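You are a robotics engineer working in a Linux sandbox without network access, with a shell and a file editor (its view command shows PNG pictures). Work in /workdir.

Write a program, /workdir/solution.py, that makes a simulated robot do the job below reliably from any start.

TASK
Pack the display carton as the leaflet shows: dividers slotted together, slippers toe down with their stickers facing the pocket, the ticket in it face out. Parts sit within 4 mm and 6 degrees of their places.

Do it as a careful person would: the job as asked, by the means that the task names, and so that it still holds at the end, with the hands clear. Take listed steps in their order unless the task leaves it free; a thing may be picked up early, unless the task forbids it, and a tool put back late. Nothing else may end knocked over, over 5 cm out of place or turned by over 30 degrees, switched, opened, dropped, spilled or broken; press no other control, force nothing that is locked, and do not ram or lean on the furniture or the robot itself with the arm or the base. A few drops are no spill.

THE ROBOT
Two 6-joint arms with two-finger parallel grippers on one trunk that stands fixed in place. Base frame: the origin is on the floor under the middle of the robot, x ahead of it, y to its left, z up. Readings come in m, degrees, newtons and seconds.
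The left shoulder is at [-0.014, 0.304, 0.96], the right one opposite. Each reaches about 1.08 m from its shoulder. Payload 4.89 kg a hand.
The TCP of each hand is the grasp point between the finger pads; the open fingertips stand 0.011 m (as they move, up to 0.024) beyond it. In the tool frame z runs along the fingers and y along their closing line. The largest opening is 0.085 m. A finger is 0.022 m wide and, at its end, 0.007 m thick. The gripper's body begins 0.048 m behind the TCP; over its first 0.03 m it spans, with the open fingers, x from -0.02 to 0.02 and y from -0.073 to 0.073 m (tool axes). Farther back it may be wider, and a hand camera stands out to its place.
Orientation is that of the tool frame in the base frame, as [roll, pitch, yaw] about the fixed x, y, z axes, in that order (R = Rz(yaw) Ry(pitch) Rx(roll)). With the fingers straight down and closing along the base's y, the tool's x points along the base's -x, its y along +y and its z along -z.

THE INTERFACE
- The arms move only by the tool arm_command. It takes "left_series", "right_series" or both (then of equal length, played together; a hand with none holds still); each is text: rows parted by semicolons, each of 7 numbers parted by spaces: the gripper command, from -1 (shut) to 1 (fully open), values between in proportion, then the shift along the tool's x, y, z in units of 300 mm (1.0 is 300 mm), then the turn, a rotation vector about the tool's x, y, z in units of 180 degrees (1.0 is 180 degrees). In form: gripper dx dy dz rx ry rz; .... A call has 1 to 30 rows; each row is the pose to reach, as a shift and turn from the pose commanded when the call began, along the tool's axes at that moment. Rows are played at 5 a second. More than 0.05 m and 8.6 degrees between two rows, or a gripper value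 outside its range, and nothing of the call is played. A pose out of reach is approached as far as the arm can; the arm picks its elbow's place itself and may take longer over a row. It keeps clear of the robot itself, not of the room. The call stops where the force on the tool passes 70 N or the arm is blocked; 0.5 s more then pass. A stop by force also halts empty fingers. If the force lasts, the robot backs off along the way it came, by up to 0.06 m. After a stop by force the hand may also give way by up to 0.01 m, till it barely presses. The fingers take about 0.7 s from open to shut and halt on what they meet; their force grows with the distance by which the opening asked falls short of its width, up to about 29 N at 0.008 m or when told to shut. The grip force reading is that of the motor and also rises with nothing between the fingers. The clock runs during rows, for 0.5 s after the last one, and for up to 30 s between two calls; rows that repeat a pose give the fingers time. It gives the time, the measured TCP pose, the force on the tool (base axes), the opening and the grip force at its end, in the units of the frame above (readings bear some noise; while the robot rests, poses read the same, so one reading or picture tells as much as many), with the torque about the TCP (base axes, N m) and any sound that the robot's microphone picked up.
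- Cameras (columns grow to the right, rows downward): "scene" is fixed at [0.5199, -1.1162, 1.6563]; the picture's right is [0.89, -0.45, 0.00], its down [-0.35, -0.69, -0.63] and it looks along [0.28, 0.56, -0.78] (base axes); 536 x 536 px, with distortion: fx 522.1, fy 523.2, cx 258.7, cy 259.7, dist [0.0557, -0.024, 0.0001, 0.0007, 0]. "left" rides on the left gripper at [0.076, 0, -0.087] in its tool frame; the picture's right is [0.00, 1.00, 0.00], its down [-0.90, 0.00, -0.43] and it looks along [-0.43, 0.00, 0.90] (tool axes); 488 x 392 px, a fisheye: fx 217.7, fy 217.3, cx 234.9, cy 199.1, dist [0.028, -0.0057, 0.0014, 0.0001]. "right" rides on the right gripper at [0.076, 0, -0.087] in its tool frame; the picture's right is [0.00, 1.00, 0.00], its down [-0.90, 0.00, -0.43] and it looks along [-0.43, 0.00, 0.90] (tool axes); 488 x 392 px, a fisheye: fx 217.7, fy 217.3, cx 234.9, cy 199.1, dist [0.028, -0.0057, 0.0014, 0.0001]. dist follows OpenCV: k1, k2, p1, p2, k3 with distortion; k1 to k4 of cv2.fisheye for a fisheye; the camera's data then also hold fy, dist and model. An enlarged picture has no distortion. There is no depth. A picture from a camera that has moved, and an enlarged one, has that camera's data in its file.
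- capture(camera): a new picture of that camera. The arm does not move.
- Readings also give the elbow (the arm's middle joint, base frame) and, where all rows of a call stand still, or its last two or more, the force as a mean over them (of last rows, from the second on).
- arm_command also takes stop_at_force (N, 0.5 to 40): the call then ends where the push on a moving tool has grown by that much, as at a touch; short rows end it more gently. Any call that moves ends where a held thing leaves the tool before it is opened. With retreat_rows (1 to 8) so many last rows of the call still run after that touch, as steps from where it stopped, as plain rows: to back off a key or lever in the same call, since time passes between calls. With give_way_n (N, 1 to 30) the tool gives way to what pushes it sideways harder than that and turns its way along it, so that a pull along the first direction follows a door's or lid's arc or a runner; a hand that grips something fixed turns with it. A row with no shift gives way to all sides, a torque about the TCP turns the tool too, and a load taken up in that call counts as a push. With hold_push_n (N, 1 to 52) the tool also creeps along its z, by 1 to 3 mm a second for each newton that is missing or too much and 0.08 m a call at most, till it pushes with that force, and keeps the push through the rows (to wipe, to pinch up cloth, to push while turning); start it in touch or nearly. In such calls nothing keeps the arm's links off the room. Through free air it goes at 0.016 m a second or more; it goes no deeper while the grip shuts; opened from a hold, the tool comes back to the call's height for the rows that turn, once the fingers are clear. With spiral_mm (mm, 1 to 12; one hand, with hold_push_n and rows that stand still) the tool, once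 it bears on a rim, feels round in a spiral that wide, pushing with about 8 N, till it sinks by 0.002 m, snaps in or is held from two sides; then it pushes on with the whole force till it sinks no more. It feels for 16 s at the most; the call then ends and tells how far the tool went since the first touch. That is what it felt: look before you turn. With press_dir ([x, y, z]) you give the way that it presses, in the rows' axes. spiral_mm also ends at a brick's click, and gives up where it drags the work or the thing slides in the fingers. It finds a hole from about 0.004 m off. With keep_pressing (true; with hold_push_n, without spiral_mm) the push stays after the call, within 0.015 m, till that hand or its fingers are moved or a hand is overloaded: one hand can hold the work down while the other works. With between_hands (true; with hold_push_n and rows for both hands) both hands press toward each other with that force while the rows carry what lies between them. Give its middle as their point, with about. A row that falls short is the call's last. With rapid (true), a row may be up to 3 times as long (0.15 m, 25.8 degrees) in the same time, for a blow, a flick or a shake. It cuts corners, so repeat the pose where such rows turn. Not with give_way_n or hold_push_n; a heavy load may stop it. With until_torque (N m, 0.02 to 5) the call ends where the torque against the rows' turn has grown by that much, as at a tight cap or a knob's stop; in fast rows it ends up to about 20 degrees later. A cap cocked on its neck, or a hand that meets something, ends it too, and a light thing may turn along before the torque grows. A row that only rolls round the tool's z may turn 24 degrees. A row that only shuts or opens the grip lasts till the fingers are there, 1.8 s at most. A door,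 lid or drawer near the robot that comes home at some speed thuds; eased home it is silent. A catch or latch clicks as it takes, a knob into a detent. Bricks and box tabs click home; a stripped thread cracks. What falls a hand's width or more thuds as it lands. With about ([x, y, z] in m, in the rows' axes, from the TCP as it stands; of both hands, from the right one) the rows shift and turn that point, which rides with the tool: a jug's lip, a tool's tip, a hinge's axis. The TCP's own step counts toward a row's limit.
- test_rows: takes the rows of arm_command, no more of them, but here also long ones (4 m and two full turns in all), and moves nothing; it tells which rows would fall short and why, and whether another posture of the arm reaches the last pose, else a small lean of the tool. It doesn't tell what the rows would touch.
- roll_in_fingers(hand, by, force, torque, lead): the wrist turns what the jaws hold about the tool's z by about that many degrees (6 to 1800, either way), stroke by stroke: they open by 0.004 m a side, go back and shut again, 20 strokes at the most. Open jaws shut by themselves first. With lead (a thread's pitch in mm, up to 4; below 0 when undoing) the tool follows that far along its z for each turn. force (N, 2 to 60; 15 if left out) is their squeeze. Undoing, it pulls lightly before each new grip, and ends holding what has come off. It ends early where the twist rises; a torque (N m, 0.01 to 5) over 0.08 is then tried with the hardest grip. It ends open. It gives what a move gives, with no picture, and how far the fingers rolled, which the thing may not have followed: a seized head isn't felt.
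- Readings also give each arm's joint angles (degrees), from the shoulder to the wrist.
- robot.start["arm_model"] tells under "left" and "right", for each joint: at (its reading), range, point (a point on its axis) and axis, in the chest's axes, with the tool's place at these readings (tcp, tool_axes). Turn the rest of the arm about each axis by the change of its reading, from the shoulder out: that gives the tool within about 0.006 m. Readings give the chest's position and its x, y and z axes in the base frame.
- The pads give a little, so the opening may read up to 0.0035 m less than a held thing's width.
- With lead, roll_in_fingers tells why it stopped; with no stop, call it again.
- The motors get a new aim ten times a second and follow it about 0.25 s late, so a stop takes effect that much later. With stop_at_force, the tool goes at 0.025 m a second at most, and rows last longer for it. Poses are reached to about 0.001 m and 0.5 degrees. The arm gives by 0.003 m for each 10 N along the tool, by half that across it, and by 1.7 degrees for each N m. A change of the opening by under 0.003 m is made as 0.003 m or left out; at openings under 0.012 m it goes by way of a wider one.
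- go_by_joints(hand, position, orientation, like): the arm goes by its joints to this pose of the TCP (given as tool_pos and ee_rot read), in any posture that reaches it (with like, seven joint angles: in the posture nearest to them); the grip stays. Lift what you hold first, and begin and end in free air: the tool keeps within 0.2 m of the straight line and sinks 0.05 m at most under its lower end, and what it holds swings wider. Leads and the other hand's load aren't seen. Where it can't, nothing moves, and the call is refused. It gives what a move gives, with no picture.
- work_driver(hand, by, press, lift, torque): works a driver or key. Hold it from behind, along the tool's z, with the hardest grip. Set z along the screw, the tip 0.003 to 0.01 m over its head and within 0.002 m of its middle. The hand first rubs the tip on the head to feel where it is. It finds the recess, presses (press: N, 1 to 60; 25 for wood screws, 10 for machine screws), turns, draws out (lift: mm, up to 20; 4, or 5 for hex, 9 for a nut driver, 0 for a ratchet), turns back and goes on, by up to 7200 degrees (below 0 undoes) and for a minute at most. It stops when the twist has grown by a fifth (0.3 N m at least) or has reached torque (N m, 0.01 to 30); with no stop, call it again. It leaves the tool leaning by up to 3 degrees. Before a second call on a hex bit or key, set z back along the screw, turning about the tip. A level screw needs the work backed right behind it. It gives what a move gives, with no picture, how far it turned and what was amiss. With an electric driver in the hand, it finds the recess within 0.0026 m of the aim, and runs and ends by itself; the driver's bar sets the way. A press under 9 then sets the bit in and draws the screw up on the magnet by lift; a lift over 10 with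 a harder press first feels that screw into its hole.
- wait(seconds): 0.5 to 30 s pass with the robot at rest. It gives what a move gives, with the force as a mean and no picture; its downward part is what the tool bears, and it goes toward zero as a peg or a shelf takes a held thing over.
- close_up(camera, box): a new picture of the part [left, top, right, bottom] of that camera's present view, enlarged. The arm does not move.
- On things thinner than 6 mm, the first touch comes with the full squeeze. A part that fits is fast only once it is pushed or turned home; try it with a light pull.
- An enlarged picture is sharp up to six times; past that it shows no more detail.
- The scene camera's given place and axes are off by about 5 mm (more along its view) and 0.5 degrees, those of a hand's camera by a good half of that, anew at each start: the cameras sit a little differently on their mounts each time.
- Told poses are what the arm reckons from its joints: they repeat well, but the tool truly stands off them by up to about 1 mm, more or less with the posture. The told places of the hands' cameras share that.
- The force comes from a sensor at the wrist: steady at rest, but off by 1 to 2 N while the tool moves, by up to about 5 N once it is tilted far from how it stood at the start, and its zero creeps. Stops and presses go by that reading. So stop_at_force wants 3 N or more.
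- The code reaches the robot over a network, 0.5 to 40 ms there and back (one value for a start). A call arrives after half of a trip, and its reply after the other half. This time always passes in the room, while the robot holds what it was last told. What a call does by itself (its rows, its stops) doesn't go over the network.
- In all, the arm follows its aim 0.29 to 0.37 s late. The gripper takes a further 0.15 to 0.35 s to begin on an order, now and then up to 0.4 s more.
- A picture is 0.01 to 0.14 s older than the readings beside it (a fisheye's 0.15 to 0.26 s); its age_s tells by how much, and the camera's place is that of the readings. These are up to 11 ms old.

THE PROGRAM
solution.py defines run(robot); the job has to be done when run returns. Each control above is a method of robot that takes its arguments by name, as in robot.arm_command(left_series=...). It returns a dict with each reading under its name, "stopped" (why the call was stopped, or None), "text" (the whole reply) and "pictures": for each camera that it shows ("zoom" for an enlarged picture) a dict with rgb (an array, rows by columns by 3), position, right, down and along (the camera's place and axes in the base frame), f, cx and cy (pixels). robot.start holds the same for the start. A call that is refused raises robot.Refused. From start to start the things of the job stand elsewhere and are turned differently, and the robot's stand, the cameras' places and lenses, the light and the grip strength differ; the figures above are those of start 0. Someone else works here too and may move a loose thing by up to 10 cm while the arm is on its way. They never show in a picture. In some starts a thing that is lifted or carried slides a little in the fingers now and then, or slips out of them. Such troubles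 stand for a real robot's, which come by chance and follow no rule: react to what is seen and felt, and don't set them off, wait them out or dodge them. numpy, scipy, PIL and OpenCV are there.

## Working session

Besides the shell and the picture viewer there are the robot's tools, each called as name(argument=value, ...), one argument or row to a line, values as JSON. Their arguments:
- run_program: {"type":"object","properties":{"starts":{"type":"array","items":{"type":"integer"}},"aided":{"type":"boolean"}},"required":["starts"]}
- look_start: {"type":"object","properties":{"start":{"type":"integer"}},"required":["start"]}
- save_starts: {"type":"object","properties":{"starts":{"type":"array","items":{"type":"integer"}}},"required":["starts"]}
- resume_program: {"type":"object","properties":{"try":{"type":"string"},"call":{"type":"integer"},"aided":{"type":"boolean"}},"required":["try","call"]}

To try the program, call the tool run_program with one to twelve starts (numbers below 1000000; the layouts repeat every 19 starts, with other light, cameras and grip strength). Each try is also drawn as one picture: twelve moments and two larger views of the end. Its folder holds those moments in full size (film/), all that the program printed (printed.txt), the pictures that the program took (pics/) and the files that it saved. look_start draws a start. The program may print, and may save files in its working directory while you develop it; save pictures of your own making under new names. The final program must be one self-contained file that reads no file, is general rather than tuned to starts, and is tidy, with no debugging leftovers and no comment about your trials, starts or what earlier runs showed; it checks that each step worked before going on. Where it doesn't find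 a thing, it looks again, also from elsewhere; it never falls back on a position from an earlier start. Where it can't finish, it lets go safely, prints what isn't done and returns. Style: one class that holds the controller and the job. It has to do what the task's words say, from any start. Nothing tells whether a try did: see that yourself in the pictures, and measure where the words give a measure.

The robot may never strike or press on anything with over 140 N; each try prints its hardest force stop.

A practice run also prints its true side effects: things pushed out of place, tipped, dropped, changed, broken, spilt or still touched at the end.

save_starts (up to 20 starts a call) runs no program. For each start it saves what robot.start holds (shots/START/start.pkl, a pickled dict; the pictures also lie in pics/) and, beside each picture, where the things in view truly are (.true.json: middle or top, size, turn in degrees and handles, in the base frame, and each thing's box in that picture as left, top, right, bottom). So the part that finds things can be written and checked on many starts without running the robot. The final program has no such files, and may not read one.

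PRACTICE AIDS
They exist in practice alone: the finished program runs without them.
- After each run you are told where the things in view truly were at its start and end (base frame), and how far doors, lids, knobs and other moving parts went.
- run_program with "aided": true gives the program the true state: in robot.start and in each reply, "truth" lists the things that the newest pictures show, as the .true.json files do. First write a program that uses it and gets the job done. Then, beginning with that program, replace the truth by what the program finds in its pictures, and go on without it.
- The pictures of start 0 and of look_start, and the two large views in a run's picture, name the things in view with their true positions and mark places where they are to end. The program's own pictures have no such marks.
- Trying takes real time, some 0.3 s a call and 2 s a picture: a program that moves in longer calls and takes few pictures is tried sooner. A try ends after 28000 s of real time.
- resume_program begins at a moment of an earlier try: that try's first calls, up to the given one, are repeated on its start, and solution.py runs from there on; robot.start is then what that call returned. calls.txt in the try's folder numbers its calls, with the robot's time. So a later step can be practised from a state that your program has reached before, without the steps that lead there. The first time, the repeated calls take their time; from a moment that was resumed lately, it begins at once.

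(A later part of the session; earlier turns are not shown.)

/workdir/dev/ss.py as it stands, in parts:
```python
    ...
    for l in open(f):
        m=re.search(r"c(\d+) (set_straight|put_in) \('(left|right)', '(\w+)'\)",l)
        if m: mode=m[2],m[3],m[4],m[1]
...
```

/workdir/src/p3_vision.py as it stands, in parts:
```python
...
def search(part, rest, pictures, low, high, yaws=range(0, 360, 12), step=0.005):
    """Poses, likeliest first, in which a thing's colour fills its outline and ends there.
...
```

run_program(
  starts=[80,85,86,89,90,91,92,93],
  aided=true,
)

```text
start 80: the program ran to its end; ended at 615 s after 294 calls; force stops 0; side effects: none; picture: runs/051_start80/film.png
truly, at the start (base frame, m): display carton middle [0.885, -0.406, 0.782], turned -70.0 degrees; long divider middle [0.738, -0.42, 0.786], turned -90.0 degrees; size ticket middle [0.648, -0.497, 0.789], turned -90.0 degrees; short divider middle [0.693, -0.343, 0.786], turned -90.0 degrees; short divider middle [0.693, -0.497, 0.786], turned -90.0 degrees; short divider middle [0.648, -0.343, 0.786], turned -90.0 degrees; left yellow toddler slipper middle [0.898, -0.059, 0.766], turned -104.0 degrees; right yellow toddler slipper middle [0.715, -0.665, 0.766], turned -97.0 degrees; left pink toddler slipper middle [0.712, -0.781, 0.766], turned -98.0 degrees; right pink toddler slipper middle [0.903, -0.181, 0.766], turned -102.0 degrees; left blue toddler slipper middle [0.908, -0.623, 0.766], turned -94.0 degrees; right blue toddler slipper middle [0.707, -0.196, 0.766], turned -87.0 degrees; left green toddler slipper middle [0.725, -0.064, 0.766], turned 88.0 degrees; right green toddler slipper middle [0.928, -0.758, 0.766], turned 86.0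 degrees; hinge pin middle [0.679, 0.16, 0.757], turned -90.0 degrees; cartridge fuse middle [0.675, 0.234, 0.759], turned -90.0 degrees
truly, at the end (base frame, m): display carton middle [0.886, -0.405, 0.782], turned -70.0 degrees; long divider middle [0.889, -0.404, 0.782], turned -70.0 degrees; size ticket middle [0.827, -0.426, 0.801], turned -70.0 degrees; short divider middle [0.889, -0.403, 0.782], turned 20.0 degrees; short divider middle [0.865, -0.338, 0.782], turned 20.0 degrees; short divider middle [0.912, -0.468, 0.782], turned 20.0 degrees; left yellow toddler slipper middle [0.88, -0.297, 0.82], turned 110.0 degrees; right yellow toddler slipper middle [0.825, -0.316, 0.82], turned 110.0 degrees; left pink toddler slipper middle [0.904, -0.362, 0.82], turned 110.0 degrees; right pink toddler slipper middle [0.849, -0.38, 0.82], turned 110.0 degrees; left blue toddler slipper middle [0.927, -0.426, 0.82], turned 110.0 degrees; right blue toddler slipper middle [0.874, -0.445, 0.82], turned 110.0 degrees; left green toddler slipper middle [0.952, -0.493, 0.82], turned 110.0 degrees; right green toddler slipper middle [0.897, -0.51, 0.82], turned 110.0 degrees; insulating bar middle [0.74, 0.49, 0.765], turned -90.0 degrees
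The carton is packed.

start 85: the program ran to its end; ended at 1556 s after 807 calls; force stops 0; side effects: none; picture: runs/051_start85/film.png
truly, at the start (base frame, m): display carton middle [0.878, -0.473, 0.782], turned -83.0 degrees; long divider middle [0.738, -0.47, 0.786], turned -90.0 degrees; size ticket middle [0.648, -0.547, 0.789], turned -90.0 degrees; short divider middle [0.693, -0.393, 0.786], turned -90.0 degrees; short divider middle [0.693, -0.547, 0.786], turned -90.0 degrees; short divider middle [0.648, -0.393, 0.786], turned -90.0 degrees; left yellow toddler slipper middle [0.969, -0.103, 0.766], turned -34.0 degrees; right yellow toddler slipper middle [0.722, -0.702, 0.766], turned -97.0 degrees; left pink toddler slipper middle [0.73, -0.833, 0.766], turned -86.0 degrees; right pink toddler slipper middle [0.884, -0.249, 0.766], turned 89.0 degrees; left blue toddler slipper middle [0.911, -0.689, 0.766], turned -92.0 degrees; right blue toddler slipper middle [0.693, -0.197, 0.766], turned -67.0 degrees; left green toddler slipper middle [0.746, -0.069, 0.766], turned 69.0 degrees; right green toddler slipper middle [0.967, -0.826, 0.766], turned -141.0 degrees; hinge pin middle [0.679, 0.11, 0.757], turned -90.0 degrees; cartridge fuse middle [0.675, 0.184, 0.759], turned -90.0 degrees
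truly, at the end (base frame, m): display carton middle [0.888, -0.473, 0.782], turned -85.0 degrees; long divider middle [0.892, -0.473, 0.782], turned -85.0 degrees; size ticket middle [0.827, -0.477, 0.801], turned -85.0 degrees; short divider middle [0.892, -0.473, 0.782], turned 5.0 degrees; short divider middle [0.886, -0.403, 0.782], turned 5.0 degrees; short divider middle [0.898, -0.542, 0.782], turned 4.0 degrees; left yellow toddler slipper middle [0.911, -0.362, 0.82], turned 95.0 degrees; right yellow toddler slipper middle [0.855, -0.371, 0.82], turned 95.0 degrees; left pink toddler slipper middle [0.916, -0.43, 0.82], turned 96.0 degrees; right pink toddler slipper middle [0.858, -0.439, 0.82], turned 95.0 degrees; left blue toddler slipper middle [0.924, -0.505, 0.82], turned 95.0 degrees; right blue toddler slipper middle [0.864, -0.504, 0.818], turned 95.0 degrees; left green toddler slipper middle [0.929, -0.574, 0.82], turned 96.0 degrees; right green toddler slipper middle [0.873, -0.575, 0.819], turned 94.0 degrees; insulating bar middle [0.74, 0.44, 0.765], turned -90.0 degrees
Not packed: left pink, left yellow, right blue (the fingers met something on their way in)

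start 86: the program ran to its end; ended at 712 s after 359 calls; force stops 0; side effects: none; picture: runs/051_start86/film.png
truly, at the start (base frame, m): display carton middle [0.876, -0.428, 0.782], turned -82.0 degrees; long divider middle [0.738, -0.42, 0.786], turned -90.0 degrees; size ticket middle [0.648, -0.497, 0.789], turned -90.0 degrees; short divider middle [0.693, -0.343, 0.786], turned -90.0 degrees; short divider middle [0.693, -0.497, 0.786], turned -90.0 degrees; short divider middle [0.648, -0.343, 0.786], turned -90.0 degrees; left yellow toddler slipper middle [0.985, -0.04, 0.766], turned -142.0 degrees; right yellow toddler slipper middle [0.684, -0.654, 0.766], turned -84.0 degrees; left pink toddler slipper middle [0.741, -0.789, 0.766], turned -178.0 degrees; right pink toddler slipper middle [0.918, -0.207, 0.766], turned -83.0 degrees; left blue toddler slipper middle [0.896, -0.639, 0.766], turned -88.0 degrees; right blue toddler slipper middle [0.701, -0.209, 0.766], turned -98.0 degrees; left green toddler slipper middle [0.808, -0.069, 0.766], turned 128.0 degrees; right green toddler slipper middle [1.006, -0.782, 0.766], turned -16.0 degrees; hinge pin middle [0.679, 0.16, 0.757], turned -90.0 degrees; cartridge fuse middle [0.675, 0.234, 0.759], turned -90.0 degrees
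truly, at the end (base frame, m): display carton middle [0.877, -0.43, 0.782], turned -82.0 degrees; long divider middle [0.882, -0.43, 0.782], turned -82.0 degrees; size ticket middle [0.816, -0.439, 0.801], turned -82.0 degrees; short divider middle [0.881, -0.43, 0.782], turned 7.0 degrees; short divider middle [0.872, -0.361, 0.782], turned 8.0 degrees; short divider middle [0.891, -0.498, 0.782], turned 7.0 degrees; left yellow toddler slipper middle [0.896, -0.323, 0.82], turned 98.0 degrees; right yellow toddler slipper middle [0.836, -0.33, 0.82], turned 98.0 degrees; left pink toddler slipper middle [0.906, -0.393, 0.82], turned 98.0 degrees; right pink toddler slipper middle [0.845, -0.398, 0.82], turned 98.0 degrees; left blue toddler slipper middle [0.915, -0.462, 0.82], turned 98.0 degrees; right blue toddler slipper middle [0.856, -0.467, 0.82], turned 98.0 degrees; left green toddler slipper middle [0.925, -0.53, 0.82], turned 98.0 degrees; right green toddler slipper middle [0.865, -0.535, 0.82], turned 98.0 degrees; insulating bar middle [0.74, 0.49, 0.765], turned -90.0 degrees
The carton is packed.

start 89: the program ran to its end; ended at 632 s after 313 calls; force stops 0; side effects: none; picture: runs/051_start89/film.png
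truly, at the start (base frame, m): display carton middle [0.878, -0.404, 0.782], turned -103.0 degrees; long divider middle [0.738, -0.42, 0.786], turned -90.0 degrees; size ticket middle [0.648, -0.497, 0.789], turned -90.0 degrees; short divider middle [0.693, -0.343, 0.786], turned -90.0 degrees; short divider middle [0.693, -0.497, 0.786], turned -90.0 degrees; short divider middle [0.648, -0.343, 0.786], turned -90.0 degrees; left yellow toddler slipper middle [1.053, -0.093, 0.766], turned 102.0 degrees; right yellow toddler slipper middle [0.697, -0.628, 0.766], turned -87.0 degrees; left pink toddler slipper middle [0.69, -0.738, 0.766], turned -84.0 degrees; right pink toddler slipper middle [0.901, -0.191, 0.766], turned -91.0 degrees; left blue toddler slipper middle [0.886, -0.628, 0.766], turned -99.0 degrees; right blue toddler slipper middle [0.726, -0.187, 0.766], turned -86.0 degrees; left green toddler slipper middle [0.766, -0.101, 0.766], turned 92.0 degrees; right green toddler slipper middle [0.92, -0.762, 0.766], turned -68.0 degrees; hinge pin middle [0.679, 0.16, 0.757], turned -90.0 degrees; cartridge fuse middle [0.675, 0.234, 0.759], turned -90.0 degrees
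truly, at the end (base frame, m): display carton middle [0.879, -0.404, 0.782], turned -103.0 degrees; long divider middle [0.882, -0.405, 0.782], turned -103.0 degrees; size ticket middle [0.817, -0.39, 0.801], turned -103.0 degrees; short divider middle [0.883, -0.405, 0.782], turned -13.0 degrees; short divider middle [0.898, -0.337, 0.782], turned -14.0 degrees; short divider middle [0.867, -0.472, 0.782], turned -14.0 degrees; left yellow toddler slipper middle [0.932, -0.312, 0.82], turned 76.0 degrees; right yellow toddler slipper middle [0.877, -0.295, 0.82], turned 77.0 degrees; left pink toddler slipper middle [0.917, -0.379, 0.82], turned 77.0 degrees; right pink toddler slipper middle [0.862, -0.362, 0.82], turned 76.0 degrees; left blue toddler slipper middle [0.901, -0.446, 0.82], turned 77.0 degrees; right blue toddler slipper middle [0.845, -0.431, 0.82], turned 76.0 degrees; left green toddler slipper middle [0.886, -0.513, 0.82], turned 77.0 degrees; right green toddler slipper middle [0.829, -0.498, 0.82], turned 77.0 degrees; insulating bar middle [0.74, 0.49, 0.765], turned -90.0 degrees
The carton is packed.

start 90: the program ran to its end; ended at 1196 s after 623 calls; force stops 0; side effects: none; picture: runs/051_start90/film.png
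truly, at the start (base frame, m): display carton middle [0.883, -0.429, 0.782], turned -83.0 degrees; long divider middle [0.738, -0.42, 0.786], turned -90.0 degrees; size ticket middle [0.648, -0.497, 0.789], turned -90.0 degrees; short divider middle [0.693, -0.343, 0.786], turned -90.0 degrees; short divider middle [0.693, -0.497, 0.786], turned -90.0 degrees; short divider middle [0.648, -0.343, 0.786], turned -90.0 degrees; left yellow toddler slipper middle [0.859, -0.022, 0.766], turned 12.0 degrees; right yellow toddler slipper middle [0.645, -0.654, 0.766], turned -115.0 degrees; left pink toddler slipper middle [0.703, -0.788, 0.766], turned 68.0 degrees; right pink toddler slipper middle [0.883, -0.214, 0.766], turned -86.0 degrees; left blue toddler slipper middle [0.854, -0.644, 0.766], turned -93.0 degrees; right blue toddler slipper middle [0.697, -0.201, 0.766], turned -90.0 degrees; left green toddler slipper middle [0.681, -0.051, 0.766], turned -175.0 degrees; right green toddler slipper middle [0.935, -0.769, 0.766], turned -117.0 degrees; hinge pin middle [0.679, 0.16, 0.757], turned -90.0 degrees
truly, at the end (base frame, m): display carton middle [0.885, -0.428, 0.782], turned -83.0 degrees; long divider middle [0.89, -0.428, 0.782], turned -83.0 degrees; size ticket middle [0.823, -0.434, 0.801], turned -83.0 degrees; short divider middle [0.889, -0.428, 0.782], turned 6.0 degrees; short divider middle [0.881, -0.358, 0.782], turned 7.0 degrees; short divider middle [0.897, -0.496, 0.782], turned 6.0 degrees; left yellow toddler slipper middle [0.907, -0.321, 0.82], turned 97.0 degrees; right yellow toddler slipper middle [0.849, -0.327, 0.82], turned 96.0 degrees; left pink toddler slipper middle [0.915, -0.392, 0.82], turned 96.0 degrees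; right pink toddler slipper middle [0.858, -0.395, 0.82], turned 97.0 degrees; left blue toddler slipper middle [0.923, -0.46, 0.82], turned 97.0 degrees; right blue toddler slipper middle [0.866, -0.465, 0.82], turned 96.0 degrees; left green toddler slipper middle [0.93, -0.528, 0.82], turned 97.0 degrees; right green toddler slipper middle [0.874, -0.533, 0.82], turned 96.0 degrees; insulating bar middle [0.74, 0.49, 0.765], turned -90.0 degrees
The carton is packed.

start 91: the program ran to its end; ended at 614 s after 316 calls; force stops 0; side effects: none; picture: runs/051_start91/film.png
truly, at the start (base frame, m): display carton middle [0.906, -0.431, 0.782], turned -96.0 degrees; long divider middle [0.738, -0.42, 0.786], turned -90.0 degrees; size ticket middle [0.648, -0.497, 0.789], turned -90.0 degrees; short divider middle [0.693, -0.343, 0.786], turned -90.0 degrees; short divider middle [0.693, -0.497, 0.786], turned -90.0 degrees; short divider middle [0.648, -0.343, 0.786], turned -90.0 degrees; left yellow toddler slipper middle [0.905, -0.037, 0.766], turned -90.0 degrees; right yellow toddler slipper middle [0.707, -0.627, 0.766], turned -77.0 degrees; left pink toddler slipper middle [0.669, -0.794, 0.766], turned 62.0 degrees; right pink toddler slipper middle [0.909, -0.212, 0.766], turned -97.0 degrees; left blue toddler slipper middle [0.894, -0.667, 0.766], turned 110.0 degrees; right blue toddler slipper middle [0.694, -0.219, 0.766], turned -86.0 degrees; left green toddler slipper middle [0.719, -0.058, 0.766], turned -110.0 degrees; right green toddler slipper middle [0.886, -0.798, 0.766], turned -102.0 degrees; hinge pin middle [0.679, 0.16, 0.757], turned -90.0 degrees; cartridge fuse middle [0.675, 0.234, 0.759],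 turned -90.0 degrees
truly, at the end (base frame, m): display carton middle [0.907, -0.43, 0.782], turned -96.0 degrees; long divider middle [0.911, -0.431, 0.782], turned -96.0 degrees; size ticket middle [0.845, -0.424, 0.801], turned -97.0 degrees; short divider middle [0.911, -0.431, 0.782], turned -7.0 degrees; short divider middle [0.919, -0.362, 0.782], turned -7.0 degrees; short divider middle [0.903, -0.5, 0.782], turned -7.0 degrees; left yellow toddler slipper middle [0.949, -0.333, 0.82], turned 83.0 degrees; right yellow toddler slipper middle [0.894, -0.323, 0.82], turned 83.0 degrees; left pink toddler slipper middle [0.942, -0.402, 0.82], turned 83.0 degrees; right pink toddler slipper middle [0.886, -0.391, 0.82], turned 83.0 degrees; left blue toddler slipper middle [0.936, -0.47, 0.82], turned 83.0 degrees; right blue toddler slipper middle [0.878, -0.46, 0.82], turned 83.0 degrees; left green toddler slipper middle [0.927, -0.539, 0.819], turned 84.0 degrees; right green toddler slipper middle [0.87, -0.531, 0.82], turned 83.0 degrees; insulating bar middle [0.74, 0.49, 0.765], turned -90.0 degrees
The carton is packed.

start 92: the program ran to its end; ended at 557 s after 279 calls; force stops 0; side effects: none; picture: runs/051_start92/film.png
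truly, at the start (base frame, m): display carton middle [0.894, -0.442, 0.782], turned -83.0 degrees; long divider middle [0.738, -0.42, 0.786], turned -90.0 degrees; size ticket middle [0.648, -0.497, 0.789], turned -90.0 degrees; short divider middle [0.693, -0.343, 0.786], turned -90.0 degrees; short divider middle [0.693, -0.497, 0.786], turned -90.0 degrees; short divider middle [0.648, -0.343, 0.786], turned -90.0 degrees; left yellow toddler slipper middle [0.911, 0.031, 0.766], turned -111.0 degrees; right yellow toddler slipper middle [0.696, -0.638, 0.766], turned -87.0 degrees; left pink toddler slipper middle [0.732, -0.779, 0.766], turned 153.0 degrees; right pink toddler slipper middle [0.893, -0.16, 0.766], turned 91.0 degrees; left blue toddler slipper middle [0.911, -0.658, 0.766], turned -83.0 degrees; right blue toddler slipper middle [0.693, -0.184, 0.766], turned -93.0 degrees; left green toddler slipper middle [0.728, -0.053, 0.766], turned -11.0 degrees; right green toddler slipper middle [0.965, -0.774, 0.766], turned -91.0 degrees; hinge pin middle [0.68, 0.16, 0.757], turned -90.0 degrees
truly, at the end (base frame, m): display carton middle [0.896, -0.443, 0.782], turned -83.0 degrees; long divider middle [0.9, -0.442, 0.782], turned -83.0 degrees; size ticket middle [0.834, -0.45, 0.801], turned -83.0 degrees; short divider middle [0.9, -0.442, 0.782], turned 6.0 degrees; short divider middle [0.892, -0.374, 0.782], turned 6.0 degrees; short divider middle [0.909, -0.511, 0.782], turned 6.0 degrees; left yellow toddler slipper middle [0.916, -0.338, 0.82], turned 97.0 degrees; right yellow toddler slipper middle [0.857, -0.342, 0.82], turned 97.0 degrees; left pink toddler slipper middle [0.925, -0.406, 0.82], turned 97.0 degrees; right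 pink toddler slipper middle [0.865, -0.41, 0.82], turned 97.0 degrees; left blue toddler slipper middle [0.931, -0.476, 0.82], turned 97.0 degrees; right blue toddler slipper middle [0.874, -0.478, 0.82], turned 96.0 degrees; left green toddler slipper middle [0.941, -0.544, 0.819], turned 97.0 degrees; right green toddler slipper middle [0.883, -0.548, 0.82], turned 96.0 degrees; insulating bar middle [0.74, 0.49, 0.765], turned -90.0 degrees
The carton is packed.

start 93: the program ran to its end; ended at 710 s after 349 calls; force stops 0; side effects: none; picture: runs/051_start93/film.png
truly, at the start (base frame, m): display carton middle [0.863, -0.386, 0.782], turned -98.0 degrees; long divider middle [0.738, -0.37, 0.786], turned -90.0 degrees; size ticket middle [0.648, -0.447, 0.789], turned -90.0 degrees; short divider middle [0.693, -0.293, 0.786], turned -90.0 degrees; short divider middle [0.693, -0.447, 0.786], turned -90.0 degrees; short divider middle [0.648, -0.293, 0.786], turned -90.0 degrees; left yellow toddler slipper middle [1.005, -0.02, 0.766], turned 132.0 degrees; right yellow toddler slipper middle [0.712, -0.61, 0.766], turned -100.0 degrees; left pink toddler slipper middle [0.723, -0.747, 0.766], turned -48.0 degrees; right pink toddler slipper middle [0.901, -0.155, 0.766], turned -91.0 degrees; left blue toddler slipper middle [0.904, -0.598, 0.766], turned -91.0 degrees; right blue toddler slipper middle [0.693, -0.166, 0.766], turned -97.0 degrees; left green toddler slipper middle [0.745, 0.035, 0.766], turned 158.0 degrees; right green toddler slipper middle [0.982, -0.72, 0.766], turned -50.0 degrees; hinge pin middle [0.68, 0.21, 0.757], turned -90.0 degrees; cartridge fuse middle [0.675, 0.284, 0.759], turned -90.0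 degrees
truly, at the end (base frame, m): display carton middle [0.864, -0.385, 0.782], turned -98.0 degrees; long divider middle [0.868, -0.386, 0.782], turned -98.0 degrees; size ticket middle [0.802, -0.377, 0.801], turned -98.0 degrees; short divider middle [0.869, -0.385, 0.782], turned -8.0 degrees; short divider middle [0.878, -0.318, 0.782], turned -8.0 degrees; short divider middle [0.859, -0.453, 0.782], turned -8.0 degrees; left yellow toddler slipper middle [0.91, -0.287, 0.82], turned 83.0 degrees; right yellow toddler slipper middle [0.852, -0.277, 0.82], turned 82.0 degrees; left pink toddler slipper middle [0.899, -0.356, 0.82], turned 82.0 degrees; right pink toddler slipper middle [0.842, -0.347, 0.82], turned 83.0 degrees; left blue toddler slipper middle [0.891, -0.422, 0.82], turned 83.0 degrees; right blue toddler slipper middle [0.836, -0.414, 0.82], turned 82.0 degrees; left green toddler slipper middle [0.881, -0.493, 0.82], turned 82.0 degrees; right green toddler slipper middle [0.824, -0.482, 0.82], turned 82.0 degrees; insulating bar middle [0.74, 0.54, 0.765], turned -90.0 degrees
The carton is packed.
```

```bash
cd /workdir; cat > dev/story.py <<'EOF'
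# story.py run : compact list of actions and misplacements (x/y/lean)
import re,sys
out=[];mode=None
for l in open('/workdir/runs/%s/out.txt'%sys.argv[1].replace('.','_start')):
    m=re.search(r"c(\d+) (set_straight|put_in) \('(left|right)', '(\w+)'\)",l)
    if m: mode=m[3],m[4]; out.append('| c%s %s'%(m[1],'SS' if m[2][0]=='s' else 'put'))
    if 'SETBACK' in l: out.append('!'+l.split(')')[-1].strip()[:34]); mode=None
    m=re.search(r"PLACED \('(left|right)', '([\w ]+)'\) \[(.*)\]",l)
    if m and (mode==(m[1],m[2]) or 'NOTE' in l):
        v=list(map(float,m[3].split())); out.append('%s%s%s %.1f/%.1f/%.1f'%('*'*('NOTE' in l),m[1][0].upper(),m[2][0],v[0],v[1],v[4])+(' t%.0f'%v[3])*(abs(v[3])>3)); mode=None
print(' '.join(out)[:int(sys.argv[2]) if len(sys.argv)>2 else 1500])
EOF
python3 dev/story.py 051.85 1500; echo; python3 dev/story.py 051.90 1300
```

```text
| c94 put Lg 1.4/-0.4/-2.0 | c126 put Lb 1.0/-0.7/-2.1 | c146 put Lp 1.0/-1.5/-2.5 | c166 put Ly 0.8/-1.5/-2.7 | c189 put Ry -1.8/-0.5/1.9 | c218 put Rp -2.0/-0.7/3.1 | c238 put *Rb -1.5/-3.5/1.6 *Ly -0.9/-1.4/-5.4 | c257 SS Ly 0.7/-0.4/-2.7 | c277 put Rg -1.8/-0.7/1.7 *Lb 1.9/-3.5/-1.5 | c296 SS Lb 0.8/0.8/-3.1 *Ly 1.1/-3.5/-2.5 *Rp -2.0/-3.4/-0.1 | c312 SS Ly 0.7/0.9/-2.5 | c328 SS Rp -1.3/1.1/3.3 *Lp 2.2/-2.0/-0.5 | c344 SS Lp 1.0/-0.9/-3.9 *Ly -0.7/-2.1/-4.9 | c361 SS Ly 0.5/0.1/-3.8 *Ry -2.8/-1.8/-1.0 *Rb -3.9/-0.6/-1.9 | c377 SS Ry -1.3/0.5/2.3 | c389 SS Rb -1.5/0.2/2.9 *Lp -1.2/-0.9/-5.1 *Ly -3.7/0.4/-9.6 | c405 SS Lp 0.9/-1.4/-3.5 | c417 SS Ly 1.0/0.5/-2.6 *Rb 5.0/0.7/8.3 *Rg -3.3/-1.3/-1.2 | c433 SS Rg -1.3/0.3/2.8 | c445 SS Rb -1.6/0.1/2.4 *Lg 2.8/-1.6/0.1 *Lp -4.7/-1.4/-8.7 *Rg 6.0/0.6/8.4 | c461 SS Lg 1.2/-0.5/-2.4 | c473 SS Lp 0.6/-0.4/-4.0 *Ly -3.8/-2.0/-10.0 | c489 SS Ly -0.3/0.6/-4.5 | c505 SS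 Rg -0.5/1.2/3.7 *Lb 5.6/-0.2/3.8 | c521 SS !the fingers met something on their *Lb 5.6/-2.8/4.0 | c537 SS !the fingers did not get hold of it *Lb 5.9/-0.3/4.7 | c555 SS *Lb -5.0/0.5/-10.5 *Lb -5.1/0.7/-10.4 *Lp -5.1/-0.4/-10.1 *Ly -3.8/0.7/-9.6 | c575 SS Lb 1.1/0.4/-3.0 | c587 SS Lp 0.8/-0.4/-4.0 | c599 SS Ly 0.5/-0.2/-4.1 *Rp -4.7/0.7/-3.8 *Rb -5.3/-0.6/-4.2 | c615 SS !the fingers met something on their *Ly -4.2/0.2/-10.2 *Rp -5.2/0.3/-5.0 *Rb -5.3/-0.6/-4.3 | c631 SS Rp -0.4/1.2/4.4 | c643 SS !the fingers met something on their *Lp -5.5/-0.1/-10.0 *Ly -4.0/-2.4/-10.1 *

| c85 put Lg 1.5/0.1/-1.4 | c105 put Lb 1.5/-0.4/-2.6 | c134 put Lp 1.7/-0.4/-2.0 | c154 put Ly 1.4/-0.8/-2.4 | c176 put Ry -1.0/-0.7/2.2 !it is not where it was | c220 put Rp -1.4/0.3/2.5 | c251 put *Rb -1.7/-4.1/1.2 *Lb 2.8/-0.9/-0.5 | c271 SS Lb 2.0/0.5/-2.8 *Lp -4.9/-0.5/-8.3 | c287 SS Lp 1.6/1.2/-3.5 *Rb -2.7/-1.5/-0.5 | c303 SS Rb -1.7/1.1/2.3 | c329 put Rg -1.9/-0.2/2.5 *Lp -5.0/1.0/-9.8 *Rp -2.3/-1.8/-0.6 | c348 SS Lp 1.5/1.5/-4.0 | c364 SS Rp -1.0/2.2/2.4 *Ly -4.6/-0.6/-9.5 *Rb 5.5/1.6/8.0 | c380 SS Ly 1.6/1.1/-2.8 | c396 SS Rb -0.8/1.9/2.6 *Lp -1.1/1.6/-5.6 *Rg 5.9/-0.2/7.6 | c412 SS Lp 1.6/0.2/-3.2 *Ly -4.8/1.6/-9.9 *Rb 6.5/1.8/9.0 | c428 SS Ly 1.7/1.0/-2.9 | c444 SS Rg -1.1/1.2/2.5 | c456 SS Rb -1.3/2.0/2.3 *Lg 3.2/-0.6/0.6 *Lp -4.7/0.7/-8.2 *Rg 6.3/0.8/8.2 | c472 SS Lg 1.1/-0.0/-3.0 | c484 SS Lp 1.4/1.2/-3.6 *Ly -4.7/1.5/-9.9 | c500 SS Ly 1.7/1.8/-2.9 | c516 SS Rg -0.0/1.8/3.9 *Lb 4.0/-2.6/1.4 *Ry -1.4/-3.5/-0.4 | c532 SS Lb 1.5/0.4/-3.4 *Lp -5.3/1.4/-9.3 | c548 SS Lp 1.8/0.7/-3.1 | c564 SS Ry -0.4/1.2/2.5 *Rp 6.1/2.1/8.1 | c580 SS Rp -0.9/1.9/1.9
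```

```bash
cd /workdir && ls && wc -l src/*.py
```

```text
build.sh
dev
pics
runs
shots
solution.py
src
start0
    8 src/p0_head.py
   89 src/p1_geo.py
  183 src/p2_things.py
  370 src/p3_vision.py
  196 src/p4_arm.py
  957 src/p5_control.py
 1803 total
```

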